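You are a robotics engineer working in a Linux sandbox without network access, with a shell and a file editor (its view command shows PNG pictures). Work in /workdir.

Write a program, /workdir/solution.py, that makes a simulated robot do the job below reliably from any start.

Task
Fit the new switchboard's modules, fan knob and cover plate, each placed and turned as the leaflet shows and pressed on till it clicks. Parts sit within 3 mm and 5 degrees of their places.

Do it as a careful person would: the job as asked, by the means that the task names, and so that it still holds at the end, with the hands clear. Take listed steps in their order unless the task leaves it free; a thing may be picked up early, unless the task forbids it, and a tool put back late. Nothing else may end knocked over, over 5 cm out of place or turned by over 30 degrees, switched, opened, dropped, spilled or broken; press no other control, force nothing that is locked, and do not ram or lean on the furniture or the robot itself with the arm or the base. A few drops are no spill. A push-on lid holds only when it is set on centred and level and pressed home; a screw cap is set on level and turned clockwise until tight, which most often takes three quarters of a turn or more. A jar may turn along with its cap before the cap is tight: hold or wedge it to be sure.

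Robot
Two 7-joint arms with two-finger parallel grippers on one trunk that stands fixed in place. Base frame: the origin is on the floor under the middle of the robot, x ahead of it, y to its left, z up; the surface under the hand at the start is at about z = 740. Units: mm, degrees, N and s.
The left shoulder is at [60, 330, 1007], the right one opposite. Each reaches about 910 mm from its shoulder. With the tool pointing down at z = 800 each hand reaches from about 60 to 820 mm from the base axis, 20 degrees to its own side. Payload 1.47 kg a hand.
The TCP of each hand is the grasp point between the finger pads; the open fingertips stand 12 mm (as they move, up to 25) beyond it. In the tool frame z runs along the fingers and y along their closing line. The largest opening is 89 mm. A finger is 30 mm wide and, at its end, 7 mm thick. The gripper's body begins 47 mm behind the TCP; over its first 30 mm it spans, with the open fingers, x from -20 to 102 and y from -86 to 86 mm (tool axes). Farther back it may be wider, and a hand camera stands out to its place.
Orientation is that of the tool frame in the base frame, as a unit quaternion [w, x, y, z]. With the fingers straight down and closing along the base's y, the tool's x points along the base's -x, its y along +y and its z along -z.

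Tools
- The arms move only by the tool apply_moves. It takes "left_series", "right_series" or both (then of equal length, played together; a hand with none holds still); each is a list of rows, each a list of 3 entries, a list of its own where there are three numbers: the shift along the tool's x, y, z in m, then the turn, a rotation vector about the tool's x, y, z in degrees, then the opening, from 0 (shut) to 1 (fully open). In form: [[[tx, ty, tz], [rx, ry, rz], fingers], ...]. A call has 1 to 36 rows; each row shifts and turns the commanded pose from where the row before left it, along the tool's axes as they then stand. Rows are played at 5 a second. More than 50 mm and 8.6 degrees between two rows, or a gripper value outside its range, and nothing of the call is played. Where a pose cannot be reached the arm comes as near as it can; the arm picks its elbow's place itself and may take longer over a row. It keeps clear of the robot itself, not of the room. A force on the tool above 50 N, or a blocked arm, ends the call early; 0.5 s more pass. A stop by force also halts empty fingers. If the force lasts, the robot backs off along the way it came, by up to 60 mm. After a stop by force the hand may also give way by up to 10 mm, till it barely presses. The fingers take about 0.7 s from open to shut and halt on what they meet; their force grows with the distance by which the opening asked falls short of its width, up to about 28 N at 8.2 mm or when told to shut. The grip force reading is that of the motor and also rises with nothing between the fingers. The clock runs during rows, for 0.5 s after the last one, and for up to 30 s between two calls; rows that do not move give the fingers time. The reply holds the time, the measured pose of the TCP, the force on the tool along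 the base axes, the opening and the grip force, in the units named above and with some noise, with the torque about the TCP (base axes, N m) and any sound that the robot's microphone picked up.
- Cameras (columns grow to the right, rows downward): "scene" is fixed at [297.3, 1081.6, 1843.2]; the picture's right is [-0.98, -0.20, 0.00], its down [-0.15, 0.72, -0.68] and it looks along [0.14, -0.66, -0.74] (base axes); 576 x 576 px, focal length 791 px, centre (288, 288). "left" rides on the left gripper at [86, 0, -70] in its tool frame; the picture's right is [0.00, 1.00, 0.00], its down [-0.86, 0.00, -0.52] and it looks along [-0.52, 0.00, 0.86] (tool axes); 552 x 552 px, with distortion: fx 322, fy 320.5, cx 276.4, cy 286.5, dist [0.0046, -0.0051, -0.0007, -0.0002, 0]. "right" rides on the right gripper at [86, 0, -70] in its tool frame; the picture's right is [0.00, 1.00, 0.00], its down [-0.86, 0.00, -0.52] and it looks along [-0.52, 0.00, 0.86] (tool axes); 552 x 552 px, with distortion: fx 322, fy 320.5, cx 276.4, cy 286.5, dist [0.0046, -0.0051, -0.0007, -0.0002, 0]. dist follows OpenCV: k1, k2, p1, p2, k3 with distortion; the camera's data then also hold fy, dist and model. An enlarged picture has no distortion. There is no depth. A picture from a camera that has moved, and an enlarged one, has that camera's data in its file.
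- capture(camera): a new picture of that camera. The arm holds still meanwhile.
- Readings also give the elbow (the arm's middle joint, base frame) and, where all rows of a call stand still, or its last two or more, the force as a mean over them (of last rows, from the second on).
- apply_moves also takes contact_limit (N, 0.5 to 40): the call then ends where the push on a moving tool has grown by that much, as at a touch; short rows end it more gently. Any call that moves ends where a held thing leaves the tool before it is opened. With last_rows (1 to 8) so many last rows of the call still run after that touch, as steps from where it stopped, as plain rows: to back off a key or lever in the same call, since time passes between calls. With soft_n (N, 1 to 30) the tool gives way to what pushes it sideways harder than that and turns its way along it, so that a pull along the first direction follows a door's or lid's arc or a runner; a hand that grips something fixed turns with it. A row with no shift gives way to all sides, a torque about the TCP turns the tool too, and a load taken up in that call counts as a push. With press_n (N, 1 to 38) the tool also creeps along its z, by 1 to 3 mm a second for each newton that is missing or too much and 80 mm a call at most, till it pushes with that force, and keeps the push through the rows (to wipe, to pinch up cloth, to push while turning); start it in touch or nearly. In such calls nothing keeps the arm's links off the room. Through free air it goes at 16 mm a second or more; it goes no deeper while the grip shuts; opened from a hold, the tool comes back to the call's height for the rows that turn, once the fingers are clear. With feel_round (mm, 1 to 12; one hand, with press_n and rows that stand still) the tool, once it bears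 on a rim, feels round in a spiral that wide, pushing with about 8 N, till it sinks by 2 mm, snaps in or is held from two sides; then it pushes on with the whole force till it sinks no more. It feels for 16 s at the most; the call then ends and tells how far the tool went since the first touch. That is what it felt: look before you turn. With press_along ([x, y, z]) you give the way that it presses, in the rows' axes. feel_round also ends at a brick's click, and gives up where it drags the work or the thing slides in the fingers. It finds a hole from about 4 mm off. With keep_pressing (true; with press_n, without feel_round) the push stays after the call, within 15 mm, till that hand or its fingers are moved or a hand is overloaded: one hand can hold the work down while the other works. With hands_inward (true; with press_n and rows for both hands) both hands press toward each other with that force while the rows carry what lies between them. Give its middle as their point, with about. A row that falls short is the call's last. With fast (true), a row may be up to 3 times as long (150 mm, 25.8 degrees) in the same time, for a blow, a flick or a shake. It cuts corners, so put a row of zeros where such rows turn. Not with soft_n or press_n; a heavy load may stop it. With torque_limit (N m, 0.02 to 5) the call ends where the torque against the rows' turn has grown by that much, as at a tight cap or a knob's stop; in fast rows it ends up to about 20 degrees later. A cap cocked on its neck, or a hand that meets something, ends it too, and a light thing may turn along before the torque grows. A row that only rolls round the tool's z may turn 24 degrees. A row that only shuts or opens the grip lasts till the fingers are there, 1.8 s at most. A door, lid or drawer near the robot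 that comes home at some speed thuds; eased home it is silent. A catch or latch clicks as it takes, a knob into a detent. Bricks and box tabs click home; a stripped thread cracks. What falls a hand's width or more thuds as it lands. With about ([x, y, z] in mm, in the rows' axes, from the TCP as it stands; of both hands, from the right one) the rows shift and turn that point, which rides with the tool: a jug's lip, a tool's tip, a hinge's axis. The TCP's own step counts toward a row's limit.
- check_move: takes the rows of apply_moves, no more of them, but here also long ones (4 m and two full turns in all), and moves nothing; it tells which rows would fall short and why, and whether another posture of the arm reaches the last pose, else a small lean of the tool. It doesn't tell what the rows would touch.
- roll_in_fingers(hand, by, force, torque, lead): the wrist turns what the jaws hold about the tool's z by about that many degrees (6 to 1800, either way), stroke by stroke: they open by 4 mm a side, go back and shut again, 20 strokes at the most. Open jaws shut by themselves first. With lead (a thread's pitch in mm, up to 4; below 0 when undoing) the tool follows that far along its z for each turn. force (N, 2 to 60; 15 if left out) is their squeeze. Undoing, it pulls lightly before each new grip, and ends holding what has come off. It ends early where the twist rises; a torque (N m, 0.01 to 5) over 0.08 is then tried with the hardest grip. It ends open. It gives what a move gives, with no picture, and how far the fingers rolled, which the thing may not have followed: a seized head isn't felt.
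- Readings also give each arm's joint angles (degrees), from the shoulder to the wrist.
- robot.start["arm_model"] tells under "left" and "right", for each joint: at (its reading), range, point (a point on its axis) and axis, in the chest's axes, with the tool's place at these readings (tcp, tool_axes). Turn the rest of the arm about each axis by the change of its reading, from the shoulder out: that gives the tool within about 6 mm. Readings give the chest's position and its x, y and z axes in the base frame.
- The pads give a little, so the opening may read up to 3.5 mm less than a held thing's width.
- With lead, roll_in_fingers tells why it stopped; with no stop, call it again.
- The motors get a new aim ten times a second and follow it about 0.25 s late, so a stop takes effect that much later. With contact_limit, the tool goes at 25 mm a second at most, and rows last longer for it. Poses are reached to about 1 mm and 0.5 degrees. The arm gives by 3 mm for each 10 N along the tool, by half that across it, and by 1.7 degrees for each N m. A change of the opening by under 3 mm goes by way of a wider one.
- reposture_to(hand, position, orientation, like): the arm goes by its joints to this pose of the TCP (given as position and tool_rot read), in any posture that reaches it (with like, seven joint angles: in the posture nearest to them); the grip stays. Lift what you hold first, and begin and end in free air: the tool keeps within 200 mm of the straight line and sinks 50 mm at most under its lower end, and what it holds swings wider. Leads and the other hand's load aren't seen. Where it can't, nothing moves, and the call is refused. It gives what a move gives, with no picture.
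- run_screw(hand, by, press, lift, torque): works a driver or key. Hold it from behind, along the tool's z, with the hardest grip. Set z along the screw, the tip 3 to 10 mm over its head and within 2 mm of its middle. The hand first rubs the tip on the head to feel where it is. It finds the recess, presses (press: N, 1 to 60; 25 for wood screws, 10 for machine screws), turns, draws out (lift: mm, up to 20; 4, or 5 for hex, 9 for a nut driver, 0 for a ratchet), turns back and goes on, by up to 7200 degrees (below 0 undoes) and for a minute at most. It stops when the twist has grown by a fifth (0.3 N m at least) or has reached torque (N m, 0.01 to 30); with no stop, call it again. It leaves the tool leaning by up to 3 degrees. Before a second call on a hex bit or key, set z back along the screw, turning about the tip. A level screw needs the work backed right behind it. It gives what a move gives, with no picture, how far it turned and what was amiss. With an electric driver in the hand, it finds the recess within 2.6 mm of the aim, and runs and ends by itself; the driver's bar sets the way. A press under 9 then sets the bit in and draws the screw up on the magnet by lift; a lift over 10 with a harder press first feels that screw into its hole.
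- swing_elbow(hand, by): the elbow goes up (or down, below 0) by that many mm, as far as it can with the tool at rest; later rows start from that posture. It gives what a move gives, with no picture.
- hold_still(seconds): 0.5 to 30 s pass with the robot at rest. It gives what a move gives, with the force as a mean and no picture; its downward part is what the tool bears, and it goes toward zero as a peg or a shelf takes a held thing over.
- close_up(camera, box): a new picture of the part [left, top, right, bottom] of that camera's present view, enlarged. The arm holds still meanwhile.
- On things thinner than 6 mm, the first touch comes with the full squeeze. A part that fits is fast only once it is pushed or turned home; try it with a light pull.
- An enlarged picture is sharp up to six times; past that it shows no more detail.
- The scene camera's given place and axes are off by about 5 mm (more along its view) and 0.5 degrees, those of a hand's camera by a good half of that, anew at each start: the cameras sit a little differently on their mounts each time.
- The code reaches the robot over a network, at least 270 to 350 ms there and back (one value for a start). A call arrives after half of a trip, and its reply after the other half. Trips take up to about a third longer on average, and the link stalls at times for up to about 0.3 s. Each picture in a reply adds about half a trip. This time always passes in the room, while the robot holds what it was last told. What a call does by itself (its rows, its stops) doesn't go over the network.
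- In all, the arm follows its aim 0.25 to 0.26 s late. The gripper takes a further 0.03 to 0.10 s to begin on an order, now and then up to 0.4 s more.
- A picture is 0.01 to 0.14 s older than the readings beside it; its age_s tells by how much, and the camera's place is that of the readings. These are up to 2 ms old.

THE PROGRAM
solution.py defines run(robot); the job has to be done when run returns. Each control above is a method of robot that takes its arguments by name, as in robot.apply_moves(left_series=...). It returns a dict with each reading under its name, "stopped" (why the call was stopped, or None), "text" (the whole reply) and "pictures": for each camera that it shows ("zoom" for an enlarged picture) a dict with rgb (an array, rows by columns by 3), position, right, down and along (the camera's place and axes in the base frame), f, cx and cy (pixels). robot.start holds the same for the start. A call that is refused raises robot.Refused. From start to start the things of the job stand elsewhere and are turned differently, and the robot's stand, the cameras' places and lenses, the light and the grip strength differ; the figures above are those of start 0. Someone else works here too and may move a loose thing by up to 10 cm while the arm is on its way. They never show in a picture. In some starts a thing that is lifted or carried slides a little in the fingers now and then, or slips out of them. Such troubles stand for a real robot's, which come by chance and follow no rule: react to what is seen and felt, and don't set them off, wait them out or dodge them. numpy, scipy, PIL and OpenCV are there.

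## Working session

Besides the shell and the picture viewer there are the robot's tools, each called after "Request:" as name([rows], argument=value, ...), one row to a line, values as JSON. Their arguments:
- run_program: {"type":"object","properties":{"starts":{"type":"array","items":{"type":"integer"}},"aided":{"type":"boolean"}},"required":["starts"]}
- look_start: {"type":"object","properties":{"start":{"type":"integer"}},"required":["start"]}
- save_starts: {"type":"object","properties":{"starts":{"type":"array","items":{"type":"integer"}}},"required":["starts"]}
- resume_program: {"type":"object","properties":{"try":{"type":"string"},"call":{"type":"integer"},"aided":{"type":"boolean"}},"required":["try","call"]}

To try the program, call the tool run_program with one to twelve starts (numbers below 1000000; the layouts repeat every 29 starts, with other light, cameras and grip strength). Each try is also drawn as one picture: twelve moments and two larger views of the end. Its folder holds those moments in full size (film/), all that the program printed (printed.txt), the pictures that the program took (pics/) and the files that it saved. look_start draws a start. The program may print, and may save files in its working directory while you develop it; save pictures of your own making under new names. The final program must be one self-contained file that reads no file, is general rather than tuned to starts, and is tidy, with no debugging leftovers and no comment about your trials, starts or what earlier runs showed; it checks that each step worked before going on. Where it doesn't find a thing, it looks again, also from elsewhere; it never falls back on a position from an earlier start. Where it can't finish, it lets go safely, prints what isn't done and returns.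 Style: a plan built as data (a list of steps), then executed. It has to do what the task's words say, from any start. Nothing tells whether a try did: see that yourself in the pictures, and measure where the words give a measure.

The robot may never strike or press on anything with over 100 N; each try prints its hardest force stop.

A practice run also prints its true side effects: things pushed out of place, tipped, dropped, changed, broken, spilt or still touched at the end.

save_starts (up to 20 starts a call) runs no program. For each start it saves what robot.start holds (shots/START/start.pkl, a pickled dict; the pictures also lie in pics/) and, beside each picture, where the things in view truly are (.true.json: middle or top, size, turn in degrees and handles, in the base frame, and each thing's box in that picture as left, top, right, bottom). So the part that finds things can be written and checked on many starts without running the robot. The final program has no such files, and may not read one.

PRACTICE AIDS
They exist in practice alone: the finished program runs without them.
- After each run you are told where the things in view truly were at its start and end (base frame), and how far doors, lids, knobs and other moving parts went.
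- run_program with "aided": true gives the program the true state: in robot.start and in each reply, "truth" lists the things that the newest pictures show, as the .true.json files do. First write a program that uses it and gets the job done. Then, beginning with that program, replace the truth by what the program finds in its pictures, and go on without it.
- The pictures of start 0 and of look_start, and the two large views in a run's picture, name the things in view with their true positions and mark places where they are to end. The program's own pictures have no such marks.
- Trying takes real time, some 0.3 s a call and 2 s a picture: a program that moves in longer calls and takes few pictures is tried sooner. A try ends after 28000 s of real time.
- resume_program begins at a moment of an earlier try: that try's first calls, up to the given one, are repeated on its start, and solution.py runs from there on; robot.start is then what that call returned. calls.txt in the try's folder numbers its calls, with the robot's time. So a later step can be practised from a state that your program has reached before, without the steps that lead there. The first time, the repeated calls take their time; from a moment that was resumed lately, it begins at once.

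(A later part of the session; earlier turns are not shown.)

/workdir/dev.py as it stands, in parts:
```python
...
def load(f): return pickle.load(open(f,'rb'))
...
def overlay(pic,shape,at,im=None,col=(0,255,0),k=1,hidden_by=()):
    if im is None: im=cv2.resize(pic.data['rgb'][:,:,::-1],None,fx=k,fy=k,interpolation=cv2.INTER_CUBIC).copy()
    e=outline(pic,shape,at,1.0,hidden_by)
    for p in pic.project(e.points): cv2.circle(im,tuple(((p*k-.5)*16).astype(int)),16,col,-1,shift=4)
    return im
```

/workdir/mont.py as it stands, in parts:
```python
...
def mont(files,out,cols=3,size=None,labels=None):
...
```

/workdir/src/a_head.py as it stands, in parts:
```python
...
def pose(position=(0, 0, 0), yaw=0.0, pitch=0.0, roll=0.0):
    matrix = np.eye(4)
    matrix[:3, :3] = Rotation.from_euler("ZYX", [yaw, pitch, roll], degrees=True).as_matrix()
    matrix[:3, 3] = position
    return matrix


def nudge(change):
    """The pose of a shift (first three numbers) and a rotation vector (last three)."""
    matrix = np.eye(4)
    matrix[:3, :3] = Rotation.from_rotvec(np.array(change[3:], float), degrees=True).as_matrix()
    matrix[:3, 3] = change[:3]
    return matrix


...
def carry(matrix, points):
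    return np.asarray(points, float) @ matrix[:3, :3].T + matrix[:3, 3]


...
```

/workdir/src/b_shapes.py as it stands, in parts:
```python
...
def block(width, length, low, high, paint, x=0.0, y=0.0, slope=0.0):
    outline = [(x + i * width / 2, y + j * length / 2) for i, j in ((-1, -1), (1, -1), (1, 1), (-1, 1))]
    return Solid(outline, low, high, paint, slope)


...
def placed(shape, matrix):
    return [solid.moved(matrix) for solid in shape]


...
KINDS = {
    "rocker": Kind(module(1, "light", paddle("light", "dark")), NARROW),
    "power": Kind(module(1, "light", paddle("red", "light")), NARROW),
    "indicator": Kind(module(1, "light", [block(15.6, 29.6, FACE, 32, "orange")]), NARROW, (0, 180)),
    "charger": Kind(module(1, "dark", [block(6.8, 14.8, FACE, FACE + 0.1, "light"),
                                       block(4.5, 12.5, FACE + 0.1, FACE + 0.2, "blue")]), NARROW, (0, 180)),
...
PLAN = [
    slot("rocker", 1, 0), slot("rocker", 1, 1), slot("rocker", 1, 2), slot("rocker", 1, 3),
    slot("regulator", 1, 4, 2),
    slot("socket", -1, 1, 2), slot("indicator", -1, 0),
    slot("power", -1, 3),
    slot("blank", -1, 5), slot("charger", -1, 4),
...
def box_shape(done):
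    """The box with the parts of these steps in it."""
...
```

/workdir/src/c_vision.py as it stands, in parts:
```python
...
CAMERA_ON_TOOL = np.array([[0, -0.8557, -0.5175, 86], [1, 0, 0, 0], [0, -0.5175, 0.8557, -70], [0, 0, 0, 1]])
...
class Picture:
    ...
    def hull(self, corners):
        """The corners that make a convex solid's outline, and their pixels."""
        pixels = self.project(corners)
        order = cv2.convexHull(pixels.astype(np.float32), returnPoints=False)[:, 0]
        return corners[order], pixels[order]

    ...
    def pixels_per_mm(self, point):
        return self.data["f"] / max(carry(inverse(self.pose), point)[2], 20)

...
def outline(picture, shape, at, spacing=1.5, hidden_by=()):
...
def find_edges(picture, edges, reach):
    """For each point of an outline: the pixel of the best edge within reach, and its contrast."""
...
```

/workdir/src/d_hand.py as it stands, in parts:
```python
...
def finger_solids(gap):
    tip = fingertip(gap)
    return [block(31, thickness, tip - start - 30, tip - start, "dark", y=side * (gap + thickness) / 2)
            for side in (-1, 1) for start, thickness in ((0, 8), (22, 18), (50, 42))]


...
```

```bash
cd /workdir && cat src/c_vision.py
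```

```text
# ---------------------------------------------------------------- pictures

CAMERA_ON_TOOL = np.array([[0, -0.8557, -0.5175, 86], [1, 0, 0, 0], [0, -0.5175, 0.8557, -70], [0, 0, 0, 1]])
# What a pixel counts for a paint, if it looks: light, dark, red, golden, or like the table or a tray.
GAINS = {
    "light": (1, -0.6, -1, -1, -1), "dark": (-0.6, 1, -1, -1, -0.8), "grey": (0.8, 0.8, -1, -1, -1),
    "red": (-1, -1, 1.3, -1, -0.5), "orange": (-0.8, -0.8, -0.5, 0.3, 0.8), "blue": (0, 0.5, -1, -1, 1),
    "gold": (-0.2, -1, -1, 1, -1), "around": (-0.7, -0.3, -0.7, -0.7, 0), "nothing": (0, 0, 0, 0, 0),
}
# In which of a picture's tones a paint differs from what lies round it, and to which side.
CONTRASTS = {"light": (0, 1), "dark": (1, -1), "grey": (1, -1), "red": (0, -1), "orange": (0, -1),
             "blue": (0, -1), "gold": (2, 1)}


def ramp(values, low, high):
    return np.clip((values - low) / (high - low), 0, 1)


class Picture:
    def __init__(self, data, hand_pose, mount, covered_by=()):
        """hand_pose is the tool's pose, mount the camera's error, covered_by the solids in its way."""
        self.data, self.hand_pose, self.covered_by = data, hand_pose, list(covered_by)
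        self.pose = hand_pose @ CAMERA_ON_TOOL @ nudge(mount)
        self.rgb = data["rgb"].astype(np.float32)
        self.size = self.rgb.shape[0]
        least, most = self.rgb.min(axis=2), self.rgb.max(axis=2)
        red, green, blue = np.moveaxis(cv2.GaussianBlur(self.rgb, (0, 0), 0.8), 2, 0)
        golden = (green - (red + blue) / 2) / (most + 10)
        self.tones = np.stack([least, most, np.clip(70 + 700 * golden, 10, 200)])
        colourful = (most - least) / (most + 8)
        ground = most[(colourful > 0.38) & (most > 40)]
        neutral = 1 - ramp(colourful, 0.24, 0.38)
        light = ramp(most / (np.median(ground) if ground.size > 5000 else 130), 0.5, 0.85)
        reddish = (1 - neutral) * ramp(-golden, 0.14, 0.22) * (red > blue)
        gold = (1 - neutral) * ramp(golden, 0.04, 0.08)
        self.looks = np.dstack([neutral * light, neutral * (1 - light), reddish, gold]).astype(np.float32)
        self.clear = np.ones(most.shape, np.uint8)
        for solid in self.covered_by:
            cv2.fillConvexPoly(self.clear, self.hull(solid.corners)[1].astype(np.int32), 0)

    def project(self, points, camera=None):
        camera = self.pose if camera is None else camera
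        local = (np.asarray(points, float) - camera[:3, 3]) @ camera[:3, :3]
        depth = np.maximum(local[..., 2], 5)
        x, y = local[..., 0] / depth, local[..., 1] / depth
        if "dist" in self.data:
            k1, k2, p1, p2, k3 = self.data["dist"]
            r2 = np.minimum(x * x + y * y, 2)
            gain = 1 + k1 * r2 + k2 * r2 ** 2 + k3 * r2 ** 3
            x, y = x * gain + 2 * p1 * x * y + p2 * (r2 + 2 * x * x), y * gain + p1 * (r2 + 2 * y * y) + 2 * p2 * x * y
        f = self.data["f"]
        return np.stack([self.data["cx"] + f * x, self.data["cy"] + self.data.get("fy", f) * y], axis=-1)

    def hull(self, corners):
        """The corners that make a convex solid's outline, and their pixels."""
        pixels = self.project(corners)
        order = cv2.convexHull(pixels.astype(np.float32), returnPoints=False)[:, 0]
        return corners[order], pixels[order]

    def shows(self, pixels, border=2):
        inside = ((pixels > border) & (pixels < self.size - border)).all(axis=-1)
        index = np.clip(pixels, 0, self.size - 1).astype(int)
        return inside & (self.clear[index[..., 1], index[..., 0]] > 0)

    def pixels_per_mm(self, point):
        return self.data["f"] / max(carry(inverse(self.pose), point)[2], 20)

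    def onto_plane(self, points, z):
        """Where the camera sees these points on the level plane at z."""
        eye = self.pose[:3, 3]
        return eye + (points - eye) * ((z - eye[2]) / (points[..., 2:] - eye[2]))

    def from_above(self, centre, cells, cell):
        """The looks on a level grid round centre (x along its columns), and where they are known."""
        x, y = np.meshgrid(*[np.arange(-cells, cells + 1) * cell] * 2)
        pixels = self.project(np.dstack([x, y, 0 * x]) + centre).astype(np.float32)
        looks = cv2.GaussianBlur(self.looks, (0, 0), max(0.4 * cell * self.pixels_per_mm(centre), 0.3))
        known = self.shows(pixels).astype(np.float32)
        return cv2.remap(looks, pixels - 0.5, None, cv2.INTER_LINEAR) * known[..., None], known

    def back_to_front(self, shape, at):
        from_top = (self.pose[:3, 3] - at[:3, 3]) @ at[:3, 2] > shape[0].corners[:, 2].max()
        return shape if from_top else shape[::-1]


# ---------------------------------------------------------------- matching shapes by their colours

def draw(picture, shape, at, centre, cells, cell, rim):
    """The gains of a shape as it would look in picture.from_above(centre, cells, cell)."""
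    paints = ["nothing", "around"] + [solid.paint for solid in picture.back_to_front(shape, at)]
    canvas = np.zeros((4 * cells + 2,) * 2, np.uint8)
    for number, solid in enumerate(picture.back_to_front(shape, at), 2):
        flat = (picture.onto_plane(carry(at, solid.corners), centre[2]) - centre)[:, :2] * 2 / cell + 2 * cells + 0.5
        cv2.fillConvexPoly(canvas, cv2.convexHull((flat * 16).astype(np.int32)), number, shift=4)
    grown = cv2.dilate(canvas, np.ones((2 * round(2 * rim / cell) + 1,) * 2, np.uint8))
    canvas[(grown > 0) & (canvas == 0)] = 1
    gains = np.array([GAINS[paint] for paint in paints], np.float32)[canvas]
    return cv2.resize(gains, None, fx=0.5, fy=0.5, interpolation=cv2.INTER_AREA)


def match(picture, guesses, centre, within, radius, cell, rim=2.0):
    """Slides each guess (label, shape, pose) over the level plane through centre.

    Returns (score in mm2, share of the highest possible score, label, pose) for each, best first.
    """
    cells, slack = math.ceil(radius / cell), math.ceil(within / cell)
    looks, known = picture.from_above(centre, cells + slack, cell)
    results = []
    for label, shape, at in guesses:
        gains = draw(picture, shape, at, centre, cells, cell, rim)
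        scores = cv2.matchTemplate(looks, np.ascontiguousarray(gains[..., :4] - gains[..., 4:]), cv2.TM_CCORR)
        scores += cv2.matchTemplate(known, np.ascontiguousarray(gains[..., 4]), cv2.TM_CCORR)
        _, best, _, (column, row) = cv2.minMaxLoc(scores)
        shift = pose(((column - slack) * cell, (row - slack) * cell, 0))
        results.append((best * cell ** 2, best / gains.max(axis=2).sum(), label, shift @ at))
    return sorted(results, key=lambda result: -result[0])


# ---------------------------------------------------------------- fitting shapes to edges

@dataclass
class Outline:
    """Points on a shape's visible edges, with the way out of their solid in the picture."""
    points: np.ndarray
    normals: np.ndarray
    tones: np.ndarray
    signs: np.ndarray
    solids: np.ndarray


def within_hull(pixels, hull, margin):
    sides = np.roll(hull, -1, axis=0) - hull
    normals = np.column_stack([sides[:, 1], -sides[:, 0]]) / (np.linalg.norm(sides, axis=1)[:, None] + 1e-9)
    return (pixels @ normals.T - (hull * normals).sum(axis=1)).max(axis=1) < margin


def outline(picture, shape, at, spacing=1.5, hidden_by=()):
    order = picture.back_to_front(shape, at)
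    hulls = [picture.hull(carry(at, solid.corners)) for solid in order]
    others = [picture.hull(solid.corners)[1] for solid in hidden_by]
    margin = 0.6 * picture.pixels_per_mm(at[:3, 3])
    pieces = []
    for number, (solid, (corners, hull)) in enumerate(zip(order, hulls)):
        ends = np.roll(corners, -1, axis=0)
        marks = np.r_[0, np.cumsum(np.linalg.norm(ends - corners, axis=1))]
        count = max(10, int(marks[-1] / spacing))
        along = (np.arange(count) + 0.5) * marks[-1] / count
        side = np.searchsorted(marks, along) - 1
        points = corners[side] + (ends - corners)[side] * ((along - marks[side]) / np.diff(marks)[side])[:, None]
        way = (np.roll(hull, -1, axis=0) - hull)[side]
        normals = np.column_stack([way[:, 1], -way[:, 0]]) / (np.linalg.norm(way, axis=1)[:, None] + 1e-9)
        pixels = picture.project(points)
        keep = picture.shows(pixels, 4)
        rivals = [h for n, (s, (_, h)) in enumerate(zip(order, hulls))
                  if n > number or (n < number and s.paint == solid.paint and not solid.flat and not s.flat)]
        for rival in rivals + others:
            keep &= ~within_hull(pixels + normals * margin, rival, 0.3 * margin)
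        label = np.tile([*CONTRASTS[solid.paint], shape.index(solid)], (keep.sum(), 1))
        pieces.append((points[keep], normals[keep], *label.T))
    return Outline(*[np.concatenate(column) for column in zip(*pieces)])


def find_edges(picture, edges, reach):
    """For each point of an outline: the pixel of the best edge within reach, and its contrast."""
    offsets = span(reach + 2, 0.5)
    pixels = picture.project(edges.points)
    across = edges.normals[:, ::-1] * (1, -1)
    profile = 0
    for aside in (-1.5, 0, 1.5):
        at = (pixels + aside * across)[:, None] + edges.normals[:, None] * offsets[:, None] - 0.5
        layer = np.broadcast_to(edges.tones[:, None], at.shape[:2])
        profile = profile + map_coordinates(picture.tones, [layer, at[..., 1], at[..., 0]], order=1, mode="nearest") / 3
    inner, outer, offsets = profile[:, :-6], profile[:, 6:], offsets[3:-3]
    step = edges.signs[:, None] * (inner - outer)
    contrast = step / (inner + outer + 30)
    best = (np.minimum(contrast, 0.05 + 0.3 * contrast) * np.exp(-0.5 * (offsets / reach) ** 2)).argmax(axis=1)
    each = np.arange(len(best))
    weights = np.clip(step - 0.5 * step[each, best, None], 0, None) * (abs(offsets - offsets[best, None]) <= 2.5)
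    offset = (weights * offsets).sum(axis=1) / (weights.sum(axis=1) + 1e-9)
    return pixels + edges.normals * offset[:, None], np.clip(contrast[each, best], 0, None)


@dataclass
class Fit:
    pose: np.ndarray
    support: float       # share of the outline that lies on an edge in the picture
    doubt: np.ndarray    # standard deviation of each of the six ways that it could move
    supports: dict       # that share for each solid


def refine(picture, shape, at, freedom, reaches, pivot=None, spacing=1.5, hidden_by=()):
    """Pulls a shape onto the picture's edges; freedom is how far it is likely to shift and turn about pivot."""
    pivot = at if pivot is None else pivot
    scale = picture.pixels_per_mm(at[:3, 3])
    tolerance = max(0.35 * scale, 0.8)
    stiffness = np.diag(1 / np.maximum(freedom, 1e-4) ** 2)
    total, now = np.zeros(6), at
    for reach in reaches:
        edges = outline(picture, shape, now, spacing, hidden_by)
        if len(edges.points) < 12:
            return Fit(at, 0.0, np.array(freedom, float), {})
        found, contrast = find_edges(picture, edges, max(reach * scale, 2))
        pixels = picture.project(edges.points)
        misses = ((found - pixels) * edges.normals).sum(axis=1)
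        slopes = np.column_stack([
            ((picture.project(carry(pivot @ nudge(0.1 * unit) @ inverse(pivot), edges.points)) - pixels) * edges.normals).sum(axis=1) / 0.1
            for unit in np.eye(6)])
        change = np.zeros(6)
        for width in np.geomspace(max(reach * scale, tolerance), max(reach * scale / 4, tolerance / 2), 6):
            weights = ramp(contrast, 0.02, 0.12) / (1 + ((misses - slopes @ change) / width) ** 2) ** 2 / (3 * tolerance ** 2)
            normal = slopes.T @ (slopes * weights[:, None]) + stiffness
            change = np.linalg.solve(normal, slopes.T @ (weights * misses) - stiffness @ total)
        total += change
        now = pivot @ nudge(total) @ inverse(pivot) @ at
    held = (abs(misses - slopes @ change) < 1.5 * tolerance) & (contrast > 0.04)
    return Fit(now, float(held.mean()), np.sqrt(np.diag(np.linalg.inv(normal))),
               {int(n): float(held[edges.solids == n].mean()) for n in set(edges.solids)})


def scan(picture, shape, at, ranges, grain, pivot=None, spacing=2.5, hidden_by=(), keep=1):
    """Tries all shifts and turns about pivot in ranges; returns the poses whose outlines meet the most edges."""
    pivot = at if pivot is None else pivot
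    edges = outline(picture, shape, at, spacing, hidden_by)
    if len(edges.points) < 12:
        return [at]
    blur = max(0.5 * grain * picture.pixels_per_mm(at[:3, 3]), 0.7)
    tones = np.stack([cv2.GaussianBlur(tone, (0, 0), blur) for tone in picture.tones])
    local = carry(inverse(pivot), edges.points)
    shifts = np.array(list(itertools.product(*ranges[:3])), float)
    changes, scores = [], []
    for turn in itertools.product(*ranges[3:]):
        pixels = picture.project(carry(pivot, carry(nudge((0, 0, 0, *turn)), local) + shifts[:, None]))
        inner, outer = [np.clip(pixels + side * blur * edges.normals, 0, picture.size - 1).astype(int) for side in (-1, 1)]
        inner, outer = [tones[edges.tones, index[..., 1], index[..., 0]] for index in (inner, outer)]
        contrast = edges.signs * (inner - outer) / (inner + outer + 30)
        scores.append((np.clip(contrast, -0.05, 0.15) * picture.shows(pixels)).mean(axis=1))
        changes.append(np.column_stack([shifts, np.tile(turn, (len(shifts), 1))]))
    changes, scores, best = np.concatenate(changes), np.concatenate(scores), []
    for _ in range(keep):
        change = changes[scores.argmax()]
        best.append(pivot @ nudge(change) @ inverse(pivot) @ at)
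        scores[np.linalg.norm((changes - change) * (1, 1, 1, 0.3, 0.3, 0.3), axis=1) < 3 * grain] = -1
    return best
```

```bash
cd /workdir && cat src/d_hand.py && cat dev.py && cat exp.py && cat mont.py && cat dump.py
```

```text
# ---------------------------------------------------------------- a hand
# An aim is (x, y, z, heading, lean): the camera's side of the hand faces the heading, and the fingers
# lean toward it about their closing line.

FULL_OPENING, ARM_LENGTH, WRIST_BACK, WRIST_ASIDE = 88.7, 648.8, 247.0, 76.0


def tool_pose(aim):
    return pose(aim[:3], aim[3], -aim[4], 180)


def raised(aim, by):
    return np.array(aim, float) + (0, 0, by, 0, 0)


def fingertip(gap):
    """How far the fingertips stand beyond the TCP; they swing on links 55 mm long."""
    return math.sqrt(55 ** 2 - (35.5 - (FULL_OPENING - gap) / 2) ** 2) - 29.85


def finger_solids(gap):
    tip = fingertip(gap)
    return [block(31, thickness, tip - start - 30, tip - start, "dark", y=side * (gap + thickness) / 2)
            for side in (-1, 1) for start, thickness in ((0, 8), (22, 18), (50, 42))]


def between(start, end, step, turn):
    """The aims on the straight way from start to end, without start."""
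    change = np.asarray(end, float) - start
    count = max(1, math.ceil(np.linalg.norm(change[:3]) / step), math.ceil(np.linalg.norm(change[3:]) / turn))
    return [start + change * (n + 1) / count for n in range(count)]


def sounds(reply):
    return " ".join(line for line in reply["text"].splitlines() if line.startswith("heard"))


class Hand:
    def __init__(self, robot, side):
        self.robot, self.side = robot, side
        model = robot.start["arm_model"][side]
        self.shoulder = np.add(model["point"][0], robot.start["chest position"])
        self.reply, self.heard = robot.start, ""
        self.opening = min(self.gap, FULL_OPENING)
        self.mount, self.camera_shifts = np.zeros(6), []
        self.commanded = self.measured
        wound = -model["at"][6] * np.dot(model["axis"][6], np.array(model["tool_axes"])[2])
        self.aim = self.aim_of(self.commanded, self.bearing(self.commanded[:3, 3]) + wound)

    @property
    def gap(self):
        return self.reply[self.side + "_finger_gap"]

    @property
    def measured(self):
        w, x, y, z = self.reply[self.side + "_tool_rot"]
        matrix = pose(self.reply[self.side + "_position"])
        matrix[:3, :3] = Rotation.from_quat([x, y, z, w]).as_matrix()
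        return matrix

    @staticmethod
    def aim_of(matrix, near_heading):
        heading = math.degrees(math.atan2(matrix[0, 1], -matrix[1, 1]))
        lean = math.degrees(math.atan2(matrix[2, 0], -matrix[2, 2]))
        return np.r_[matrix[:3, 3], near_heading + wrap(heading - near_heading), lean]

    def bearing(self, point):
        return math.degrees(math.atan2(point[1] - self.shoulder[1], point[0] - self.shoulder[0]))

    def twist(self, aim):
        """How far the wrist is turned from the middle of its range."""
        return wrap(aim[3] - self.bearing(carry(tool_pose(aim), (0, 0, -WRIST_BACK))))

    def unwound(self, aim):
        """The same aim, with its heading counted the way that the wrist can turn."""
        aim = np.array(aim, float)
        aim[3] = self.bearing(carry(tool_pose(aim), (0, 0, -WRIST_BACK))) + self.twist(aim)
        return aim

    def spare_reach(self, aim):
        x, y, z = carry(inverse(tool_pose(aim)), self.shoulder)
        return ARM_LENGTH - math.hypot(z + WRIST_BACK, math.hypot(x, y) - WRIST_ASIDE)

    def rows(self, aims):
        rows, last = [], self.commanded
        for aim in aims:
            change, last = inverse(last) @ tool_pose(aim), tool_pose(aim)
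            turn = Rotation.from_matrix(change[:3, :3]).as_rotvec(degrees=True)
            rows.append([(change[:3, 3] / 1000).tolist(), turn.tolist(), float(self.opening / FULL_OPENING)])
        return rows

    def can_follow(self, waypoints):
        """Asks the robot whether the arm gets through these aims."""
        aims = []
        for waypoint in waypoints:
            aims += between(aims[-1] if aims else self.aim, waypoint, 1000, 45)
        try:
            text = self.robot.check_move(**{self.side + "_series": self.rows(aims[:36])})["text"]
        except self.robot.Refused:
            return False
        return "would fall short" not in text

    def listen(self, reply):
        self.reply = reply
        self.heard += sounds(reply)

    def move(self, *waypoints, step=45.0, touch=None):
        """Goes through the aims; with touch, only until it pushes with that force. True if it got there."""
        start, aims = self.aim, []
        for waypoint in waypoints:
            aims += between(aims[-1] if aims else start, waypoint, step, 7.5)
        options = {"contact_limit": touch} if touch else {}
        for first in range(0, len(aims), 36):
            some = aims[first:first + 36]
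            self.listen(self.robot.apply_moves(**{self.side + "_series": self.rows(some)}, **options))
            self.aim, self.commanded = some[-1], tool_pose(some[-1])
            off, turned = apart(self.commanded, self.measured)
            if self.reply["stopped"] and touch and len(waypoints) == 1:
                way = (aims[-1] - start) / max(np.linalg.norm((aims[-1] - start)[:3]), 1e-6)
                self.aim = start + way * ((self.measured[:3, 3] - start[:3]) @ way[:3])
                self.commanded = tool_pose(self.aim)
                if apart(self.commanded, self.measured)[0] < 4:
                    return False
            elif not self.reply["stopped"] and (touch or (off < 4 and turned < 2)):
                continue
            self.take_stock()
            return False
        return True

    def take_stock(self):
        """After a stop or a shortfall, the hand's aim is where it stands."""
        self.commanded = self.measured
        self.aim = self.aim_of(self.commanded, self.unwound(self.aim_of(self.commanded, 0))[3])

    def open_to(self, opening):
        self.opening = min(opening, FULL_OPENING)
        self.listen(self.robot.apply_moves(**{self.side + "_series": [[[0, 0, 0], [0, 0, 0], float(self.opening / FULL_OPENING)]]}))

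    def picture(self, data):
        camera = pose(data["position"])
        camera[:3, :3] = Rotation.from_matrix(np.column_stack([data["right"], data["down"], data["along"]])).as_matrix()
        hand_pose = camera @ inverse(CAMERA_ON_TOOL)
        # The camera's place is finer than the TCP's reading, but is given with an offset of its own.
        if len(self.camera_shifts) < 6:
            self.camera_shifts.append(hand_pose[:3, 3] - self.measured[:3, 3])
        hand_pose[:3, 3] -= np.mean(self.camera_shifts, axis=0)
        return Picture(data, hand_pose, self.mount, placed(finger_solids(self.gap), hand_pose))

    def look(self):
        return self.picture(self.robot.capture(camera=self.side)["pictures"][self.side])

    def view_from(self, matrix):
        """The camera's pose, with the tool at this pose."""
        return matrix @ CAMERA_ON_TOOL @ nudge(self.mount)

    def pixel_of(self, point, matrix):
        x, y, z = carry(inverse(self.view_from(matrix)), point)
        lens, z = self.robot.start["pictures"][self.side], max(z, 5)
        return np.array([lens["cx"] + lens["f"] * x / z, lens["cy"] + lens["f"] * y / z]), lens["f"] / z

    def look_at(self, point, radius):
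        """An enlarged picture of what lies within radius of a point."""
        size = self.robot.start["pictures"][self.side]["rgb"].shape[0]
        pixel, scale = self.pixel_of(point, self.measured)
        half = float(np.clip(radius * scale, size / 12, size / 2 - 1))
        u, v = np.clip(pixel, half, size - half).tolist()
        reply = self.robot.close_up(camera=self.side, box=[u - half, v - half, u + half, v + half])
        return self.picture(reply["pictures"]["zoom"])


import glob,pickle,json,sys
exec(''.join(open(f).read() for f in sorted(glob.glob('/workdir/src/*.py'))))
from mont import mont
np.set_printoptions(suppress=True,precision=2,linewidth=170)
def load(f): return pickle.load(open(f,'rb'))
def hand_pose_of(d):
    M=np.eye(4); M[:3,:3]=Rotation.from_matrix(np.stack([d['right'],d['down'],d['along']],1)).as_matrix(); M[:3,3]=d['position']; return M@inverse(CAMERA_ON_TOOL)
def overlay(pic,shape,at,im=None,col=(0,255,0),k=1,hidden_by=()):
    if im is None: im=cv2.resize(pic.data['rgb'][:,:,::-1],None,fx=k,fy=k,interpolation=cv2.INTER_CUBIC).copy()
    e=outline(pic,shape,at,1.0,hidden_by)
    for p in pic.project(e.points): cv2.circle(im,tuple(((p*k-.5)*16).astype(int)),16,col,-1,shift=4)
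    return im
import pickle
def keep(n,pic,**kw):
    pickle.dump(dict(data=pic.data,hand=pic.hand_pose,**kw),open(n+'.pkl','wb'))
def run(robot):
    L,R=Hand(robot,'left'),Hand(robot,'right'); T=robot.start['truth']
    print(L.aim,R.aim)
    def th(n): return [t for t in T if t['name'].startswith(n)][0]
    def view(H,c,psi,lean,d):
        M=tool_pose([0,0,0,psi,lean]); ax=M[:3,:3]@[-np.sin(np.radians(20)),0,np.cos(np.radians(20))]
        a=H.unwound(np.r_[c-ax*d-M[:3,:3]@[86,0,-70],psi,lean]); ok=H.move(a)
        if not ok: print('short',H.side,a,H.spare_reach(a),H.reply['text'][-300:])
    b=np.array(th('grid')['centre'])+[0,0,27]
    L.move(L.unwound([330,480,1000,0,0])); R.move(R.unwound([450,-100,1000,30,15]))
    for H in (R,L):
        for i,(psi,lean) in enumerate([(90,20),(0,35),(-80,10),(0,-5)]):
            view(H,b,psi+H.bearing(b)*.5,lean,190); keep(f'cal{H.side}{i}',H.look_at(b,115))
        if H is R:
            for n in ['rocker','power','indicator','socket','regulator','charger','blank','fan']:
                c=np.array(th(n)['centre'])
                for i,(psi,lean) in enumerate([(70,0),(-60,-5),(0,25)]):
                    view(H,c,psi,lean,190); keep(f'{n}{i}',H.look_at(c,36),truth=th(n))
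            R.move(R.unwound([420,-250,1000,0,0]))
    c=np.array(th('cover plate')['centre'])
    for i,(psi,lean) in enumerate([(70,10),(-60,-5),(0,25)]):
        view(L,c,psi,lean,220); keep(f'cover{i}',L.look_at(c,135),truth=th('cover plate')); keep(f'coverz{i}',L.look_at(c+[30,0,0],45))
    L.move(L.unwound([450,0,1000,-90,60]))
    for i,(psi,g) in enumerate([(0,88),(0,35),(90,35),(90,0)]):
        R.opening=g; R.move(R.unwound([450,-260,950,psi,0]))
        p=L.look(); keep(f'hand{i}',p,other=R.measured,gap=R.gap)
    print(robot.capture(camera='left').get('truth'))
    L.move(L.unwound([600,100,1080,0,15])); r=robot.capture(camera='left'); print([t for t in r['truth'] if 'leaf' in t['name']]); keep('over',L.picture(r['pictures']['left']))
import sys,cv2,numpy as np
def mont(files,out,cols=3,size=None,labels=None):
    ims=[]
    for i,f in enumerate(files):
        im=cv2.imread(f) if isinstance(f,str) else f.copy()
        if size: im=cv2.resize(im,size,interpolation=cv2.INTER_AREA if im.shape[1]>size[0] else cv2.INTER_CUBIC)
        if labels: cv2.putText(im,str(labels[i]),(4,16),cv2.FONT_HERSHEY_SIMPLEX,0.55,(0,255,255),2)
        ims.append(im)
    h=max(i.shape[0] for i in ims); w=max(i.shape[1] for i in ims)
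    rows=(len(ims)+cols-1)//cols
    M=np.zeros((rows*h,cols*w,3),np.uint8)
    for i,im in enumerate(ims):
        r,c=divmod(i,cols); M[r*h:r*h+im.shape[0],c*w:c*w+im.shape[1]]=im
    cv2.imwrite(out,M)
if __name__=='__main__':
    mont(sys.argv[4:],sys.argv[1],int(sys.argv[2]),(int(sys.argv[3]),)*2 if int(sys.argv[3]) else None,[f.split('/')[-1][:-4] for f in sys.argv[4:]])
import json,sys,pickle
for s in range(29):
    T={}
    seen=[]
    for c in ['scene','right','left']:
        try: d=json.load(open(f'shots/{s}/pics/000_{c}.true.json'))
        except: continue
        for t in d['things']:
            k=(t['name'],tuple(t['centre']))
            if k not in T: T[k]=t
    st=pickle.load(open(f'shots/{s}/start.pkl','rb'))
    print('---',s,st['left_position'],st['right_position'],st['chest position'])
    print('  '+'; '.join(f"{t['name'].replace(' module','')} {[int(x) for x in t['centre']]} {int(t['yaw'])}"+(f" tilt{t['tilt']}" if t['tilt'] else '') for k,t in T.items()))
```

```bash
cd /workdir && ls runs runs/014_start0 | head -100 && cat runs/014_start0/printed.txt | cut -c1-600 && python3 dump.py | sed -n 1,12p
```

```text
runs:
003_start0
004_start0
005_start0
006_start0
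007_start0
008_start0
009_start0
010_start0
011_start0
012_start0
013_start0
014_start0

runs/014_start0:
blank0.pkl
blank1.pkl
blank2.pkl
calleft0.pkl
calleft1.pkl
calleft2.pkl
calleft3.pkl
calls.txt
calright0.pkl
calright1.pkl
calright2.pkl
calright3.pkl
charger0.pkl
charger1.pkl
charger2.pkl
cover0.pkl
cover1.pkl
cover2.pkl
coverz0.pkl
coverz1.pkl
coverz2.pkl
fan0.pkl
fan1.pkl
fan2.pkl
film
film.png
hand0.pkl
hand1.pkl
hand2.pkl
hand3.pkl
indicator0.pkl
indicator1.pkl
indicator2.pkl
over.pkl
pics
power0.pkl
power1.pkl
power2.pkl
printed.txt
regulator0.pkl
regulator1.pkl
regulator2.pkl
rocker0.pkl
rocker1.pkl
rocker2.pkl
socket0.pkl
socket1.pkl
socket2.pkl
solution.py
[ 390.8  247.8 1056.2 -180.     0. ] [ 443.7 -131.2 1058.1  180.     0. ]
short right [714.26191185 -74.06133979 856.96024455 -60.          -5.        ] 11.308722559182115 t of reach, approached as far as the arm can: row 6 (row 6: joint 1 at its end (1 is at the shoulder); short by 2.0 mm and 4.0 degrees)
right joints allow a turn about the tool's z of: [160.0, -180.0]
chest position: [0.1, -0.1, 1007.0]
chest axes: [[1.0, 0.0, 0.0], [0.0, 1.0, 0.0], [0.0, 0.0, 1.0]]
[{'name': 'grid box', 'centre': [586.0, 72.0, 767.0], 'size': [290.0, 200.0, 54.0], 'yaw': -91.0, 'tilt': 0, 'foot_top_z': [740.0, 794.0]}, {'name': 'rocker module', 'centre': [470.0, -213.0, 760.0], 'size': [22.0, 45.0, 32.0], 'yaw': 107.0, 'tilt': 0, 'foot_top_z': [744.0, 776.0]}, {'name': 'rocker module', 'centre': [395.0, -403.0, 756.0], 'size': [22.0, 45.0, 32.0], 'yaw': 128.0, 'tilt': 0, 'foot_top_z': [740.0, 772.0]}, {'name': 'rocker module', 'centre': [544.0, -173.0, 760.0], 'size': [22.0, 45.0, 32.0], 'yaw': -155.0, 'tilt': 0, 'foot_top_z': [744.0, 776.0]}, {'name': 'rocker module', '
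[{'name': 'switchboard leaflet', 'centre': [878.0, 48.0, 873.0], 'size': [420.0, 193.0, 265.0], 'yaw': -98.0, 'tilt': 0, 'foot_top_z': [740.0, 1005.0]}]
--- 0 [390.8, 247.8, 1056.2] [443.7, -131.2, 1058.1] [0.1, -0.1, 1007.0]
  grid box [586, 72, 767] -91; rocker [470, -213, 760] 107; rocker [395, -403, 756] 128; rocker [544, -173, 760] -155; rocker [747, -398, 756] -40; regulator [624, -177, 764] -26; indicator [371, -194, 756] 30; socket [608, -284, 759] 9; power [729, -311, 756] 142; charger [433, 59, 755] -126; blank [523, -339, 759] 149; fan knob [720, -84, 747] 173; cover plate [519, 429, 756] -162; module tray [565, -240, 745] -90; cover tray [541, 376, 746] -84
--- 1 [348.3, 179.0, 1101.6] [405.8, -222.4, 1061.2] [0.0, 0.1, 1007.1]
  grid box [696, 124, 767] -91; rocker [856, -196, 756] -111; rocker [772, -122, 760] 98; rocker [676, -408, 756] -113; rocker [534, 124, 756] 86; regulator [820, -389, 760] 107; indicator [593, -165, 760] 81; socket [743, -240, 759] -120; power [683, -109, 760] 179; charger [498, -160, 755] 1; blank [495, 12, 755] -76; fan knob [473, -71, 747] 121; cover plate [611, 429, 756] 33; module tray [665, -190, 745] -90
--- 2 [439.1, 146.8, 1066.3] [424.4, -185.0, 1062.1] [-0.1, 0.1, 1007.0]
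  grid box [683, 54, 767] -89; rocker [771, -259, 760] -155; rocker [629, -428, 756] -176; rocker [566, -197, 760] 33; rocker [698, -141, 760] -19; regulator [841, -260, 760] 133; indicator [600, -338, 760] 65; socket [723, -428, 755] -108; power [527, -44, 756] 81; charger [822, -197, 755] 91; blank [484, -238, 755] 67; fan knob [480, -111, 747] -93; cover plate [626, 370, 756] -168; module tray [665, -240, 745] -90
--- 3 [414.2, 206.5, 1095.1] [419.0, -196.7, 1089.6] [-0.1, 0.1, 1007.2]
  grid box [615, 76, 767] -92; rocker [507, -231, 760] -86; rocker [701, -293, 760] 10; rocker [768, -104, 756] -5; rocker [514, -126, 760] -98; regulator [635, -265, 764] 109; indicator [665, -148, 760] -129; socket [792, -299, 755] -7; power [434, -93, 756] 46; charger [442, -230, 755] 9; blank [491, -424, 755] 89; fan knob [603, -431, 747] -80; cover plate [564, 419, 756] 64; module tray [615, -240, 745] -90; cover tray [591, 395, 746] -87
--- 4 [435.1, 158.1, 1011.4] [469.9, -261.1, 1001.6] [0.0, 0.2, 1007.1]
  grid box [733, 103, 767] -175; rocker [726, -69, 756] -12; rocker [889, -282, 756] 126; rocker [607, -152, 760] 25; rocker [775, -253, 760] -178; regulator [757, -328, 764] -83; indicator [772, -424, 756] 55; socket [682, -468, 755] -75; power [741, -155, 760] -78; charger [531, -198, 755] 169; blank [565, -439, 755] -85; fan knob [538, -297, 747] 17; cover plate [675, 444, 756] 93 tilt1; module tray [715, -240, 745] -90; cover tray [694, 384, 746] -109
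--- 5 [432.7, 164.0, 1054.8] [408.9, -216.6, 1031.5] [0.0, -0.0, 1007.0]
  grid box [631, 125, 767] -91; rocker [532, -214, 760] -47; rocker [574, -127, 760] 29; rocker [565, -382, 756] -87; rocker [668, -139, 760] -72; regulator [790, -189, 760] 60; indicator [436, -265, 756] -14; socket [675, -384, 755] 150; power [468, 106, 756] -19; charger [437, -199, 755] -117; blank [472, -47, 755] 125; fan knob [453, -374, 747] -100; cover plate [626, 494, 756] -66; module tray [615, -190, 745] -90
```

View /workdir/start0/pics/000_scene.png

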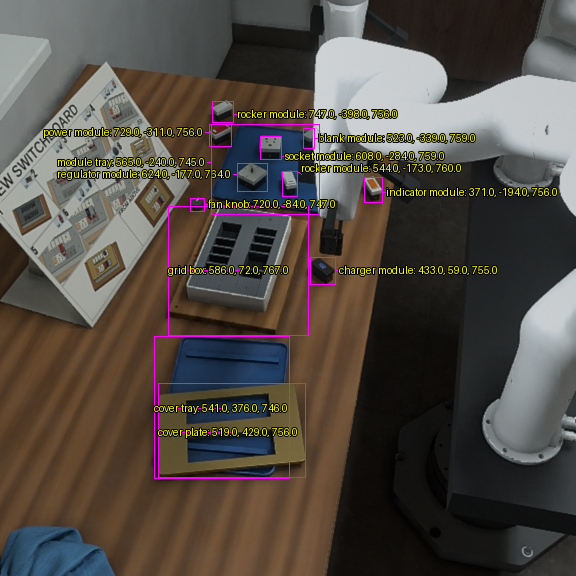

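```bash
cd /workdir && cat > tmp/v1.py <<'E'
import sys; sys.path.insert(0,'/workdir')
from dev import *
R='runs/014_start0/'
ims=[];lab=[]
for n in ['rocker','power','indicator','socket','regulator','charger','blank','fan']:
    for i in range(3):
        d=load(R+f'{n}{i}.pkl'); ims.append(d['data']['rgb'][:,:,::-1]); lab.append(f'{n}{i}')
mont(ims,'tmp/m.png',6,(276,276),lab)
E
python3 tmp/v1.py
```

```text
(no output)
```

View /workdir/tmp/m.png

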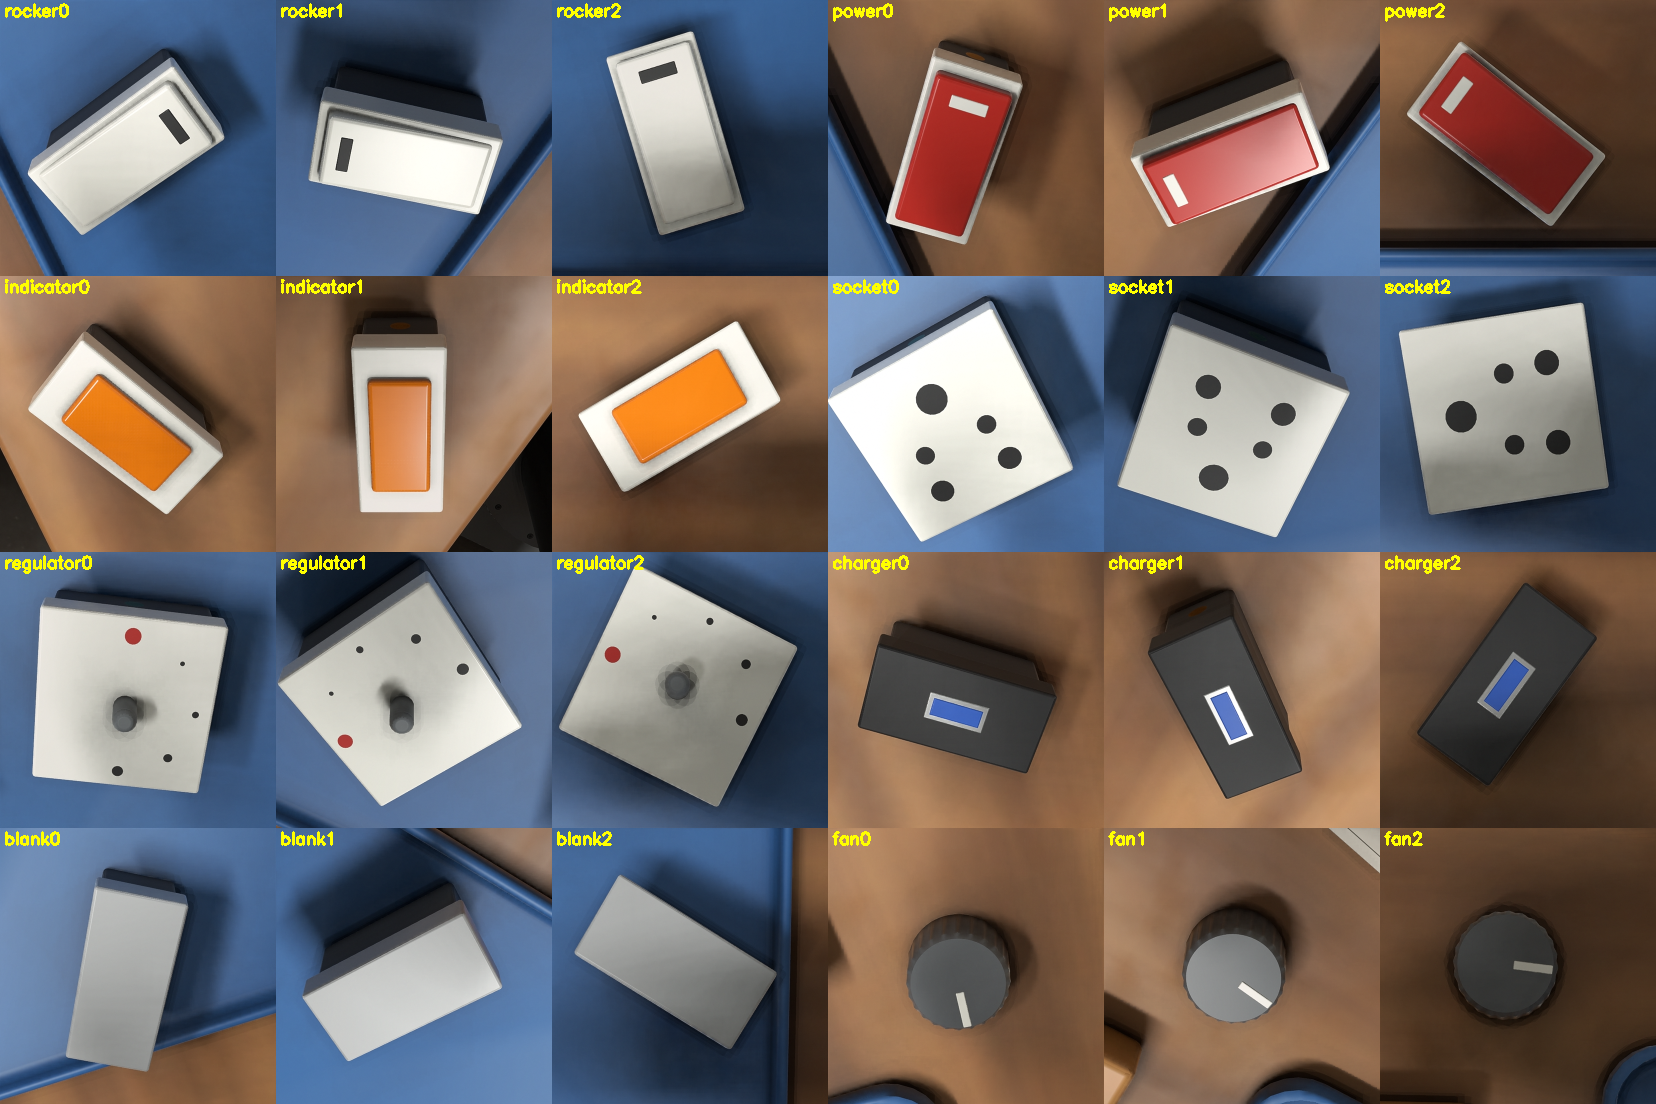

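```bash
cd /workdir && cat > tmp/v2.py <<'E'
import sys; sys.path.insert(0,'/workdir')
from dev import *
R='runs/014_start0/'
ims=[];lab=[]
for n in ['calright','calleft']:
    for i in range(4):
        d=load(R+f'{n}{i}.pkl'); p=Picture(d['data'],d['hand'],np.zeros(6)); ims.append(overlay(p,box_shape([]),pose((586,72,794),-91))); lab.append(f'{n}{i}')
mont(ims,'tmp/m.png',4,(450,450),lab)
E
python3 tmp/v2.py
```

```text
(no output)
```

View /workdir/tmp/m.png

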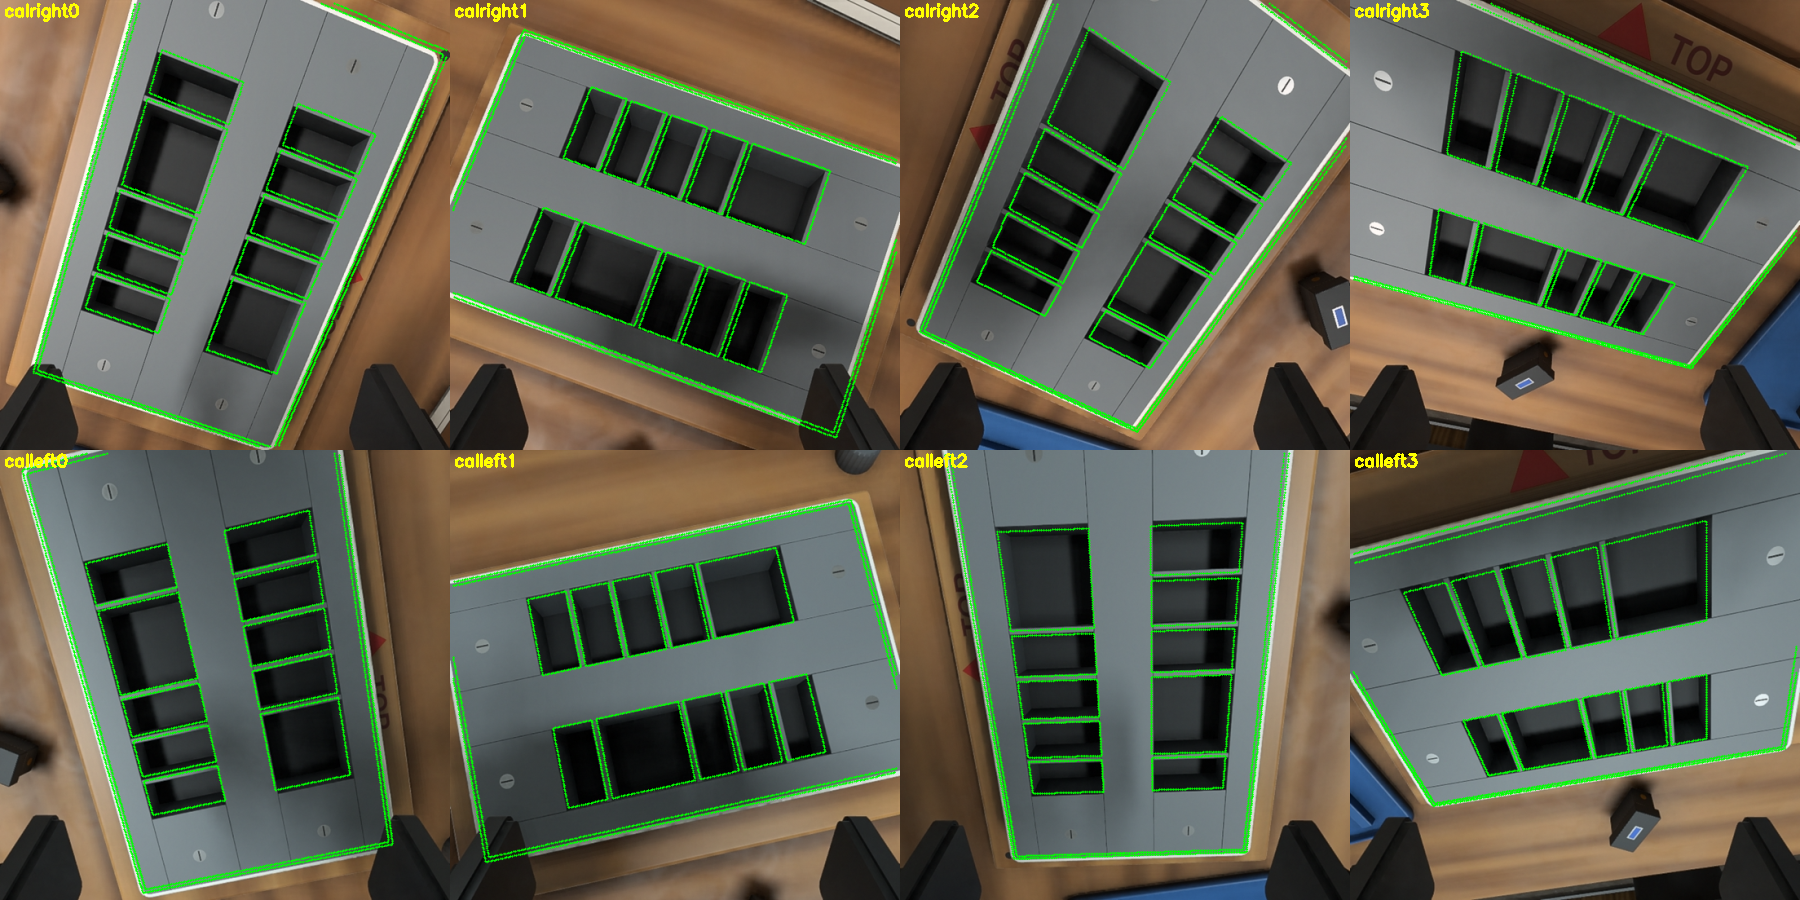

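```bash
cd /workdir && cat > mv.py <<'E'
from dev import *
def hull_dist(px,hull):
    sides=np.roll(hull,-1,0)-hull; n=np.column_stack([sides[:,1],-sides[:,0]]); n/=np.linalg.norm(n,axis=1)[:,None]+1e-9
    return (px@n.T-(hull*n).sum(1)).max(1)
def mvfit(views,make,p0,prior,reaches=(3,1.5,1,.7,.7),spacing=1.0,verbose=True):
    """views: list of dict(data,hand); make(p,i)->(shape,at,mount)"""
    names=list(p0); p=np.array([p0[k] for k in names],float); pr=np.array([prior.get(k,1.) for k in names]); start=p.copy()
    pics=[Picture(v['data'],v['hand'],np.zeros(6),placed(finger_solids(v.get('gap0',88.7)),v['hand'])) for v in views]
    for reach in reaches:
        obs=[]
        for i,pic in enumerate(pics):
            shape,at,m=make(dict(zip(names,p)),i); pic.pose=pic.hand_pose@CAMERA_ON_TOOL@nudge(m)
            e=outline(pic,shape,at,spacing); s=pic.pixels_per_mm(at[:3,3])
            f,c=find_edges(pic,e,max(reach*s,2)); ok=c>0.06
            obs.append((f[ok],e.solids[ok],s))
        def res(q,detail=False):
            out=[];lab=[]
            for i,(pic,(f,sol,s)) in enumerate(zip(pics,obs)):
                shape,at,m=make(dict(zip(names,q)),i); pic.pose=pic.hand_pose@CAMERA_ON_TOOL@nudge(m)
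                for n in sorted(set(sol)):
                    r=hull_dist(f[sol==n],pic.hull(carry(at,shape[n].corners))[1])/s; out.append(r); lab+= [n]*len(r)
            r=np.concatenate(out)
            return (r,np.array(lab)) if detail else np.r_[r,(q-start)/pr*.15]
        r=least_squares(res,p,loss='cauchy',f_scale=max(reach/5,.12),diff_step=None,x_scale=1.0,jac='3-point' if False else '2-point',max_nfev=15); p=r.x
    rr,lab=res(p,True)
    if verbose: print({k:round(float(v),2) for k,v in zip(names,p)},'med',{int(n):(int((lab==n).sum()),round(float(np.median(abs(rr[lab==n]))),2)) for n in sorted(set(lab))})
    return dict(zip(names,p)),pics
E
cat > tmp/v3.py <<'E'
import sys; sys.path.insert(0,'/workdir')
from mv import *
R='runs/014_start0/'
out={}
for side in ['right','left']:
    V=[load(R+f'cal{side}{i}.pkl') for i in range(4)]
    def make(p,i):
        holes=[block(KINDS[s.kind].size[0]-p['dw'],p['l'],-.1,0,'dark',s.place[0]*p['pitch']/22.5,s.place[1]*p['row']/34.5) for s in PLAN if s.place[2]<0]
        return [block(p['W'],p['L'],-38,-.2,'light'),block(p['w'],p['ll'],-.2,-.1,'grey')]+holes,pose((p['x'],p['y'],p['z']),p['yaw']),[p['m%d'%k] for k in range(6)]
    p0=dict(x=586,y=72,z=794,yaw=-91,dw=1.9,l=41,pitch=22.5,row=34.5,W=223,L=145,w=219,ll=141,**{'m%d'%k:0.001 for k in range(6)})
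    p,pics=mvfit(V,make,p0,dict(x=5,y=5,z=5,pitch=.001,m0=3,m1=3,m2=3,m3=.5,m4=.5,m5=.5),spacing=2)
    out[side]=[p['m%d'%k] for k in range(6)]
pickle.dump(out,open('tmp/mounts0.pkl','wb')); print(np.load('tmp/cal0.npy')[:6])
E
time python3 tmp/v3.py
```

```text
{'x': 586.57, 'y': 71.63, 'z': 793.91, 'yaw': -91.19, 'dw': 2.04, 'l': 40.82, 'pitch': 22.5, 'row': 34.48, 'W': 222.08, 'L': 144.43, 'w': 218.16, 'll': 140.02, 'm0': 1.88, 'm1': -0.26, 'm2': 0.56, 'm3': 0.06, 'm4': 0.27, 'm5': 0.2} med {0: (1092, 0.09), 1: (1093, 0.07), 2: (240, 0.04), 3: (240, 0.04), 4: (240, 0.04), 5: (240, 0.05), 6: (332, 0.06), 7: (332, 0.04), 8: (240, 0.05), 9: (240, 0.06), 10: (240, 0.09), 11: (240, 0.09)}
{'x': 586.09, 'y': 71.69, 'z': 793.35, 'yaw': -91.4, 'dw': 2.06, 'l': 40.89, 'pitch': 22.5, 'row': 34.53, 'W': 222.39, 'L': 144.58, 'w': 218.3, 'll': 140.11, 'm0': -0.24, 'm1': -0.16, 'm2': 5.78, 'm3': 0.3, 'm4': -0.1, 'm5': 0.39} med {0: (1065, 0.06), 1: (1076, 0.05), 2: (240, 0.1), 3: (240, 0.09), 4: (240, 0.1), 5: (240, 0.1), 6: (332, 0.08), 7: (331, 0.08), 8: (240, 0.09), 9: (240, 0.08), 10: (240, 0.08), 11: (240, 0.08)}
[ 1.86 -0.32  1.   -0.03  0.35  0.01]
real	0m54.745s
user	0m59.014s
sys	0m0.790s
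```

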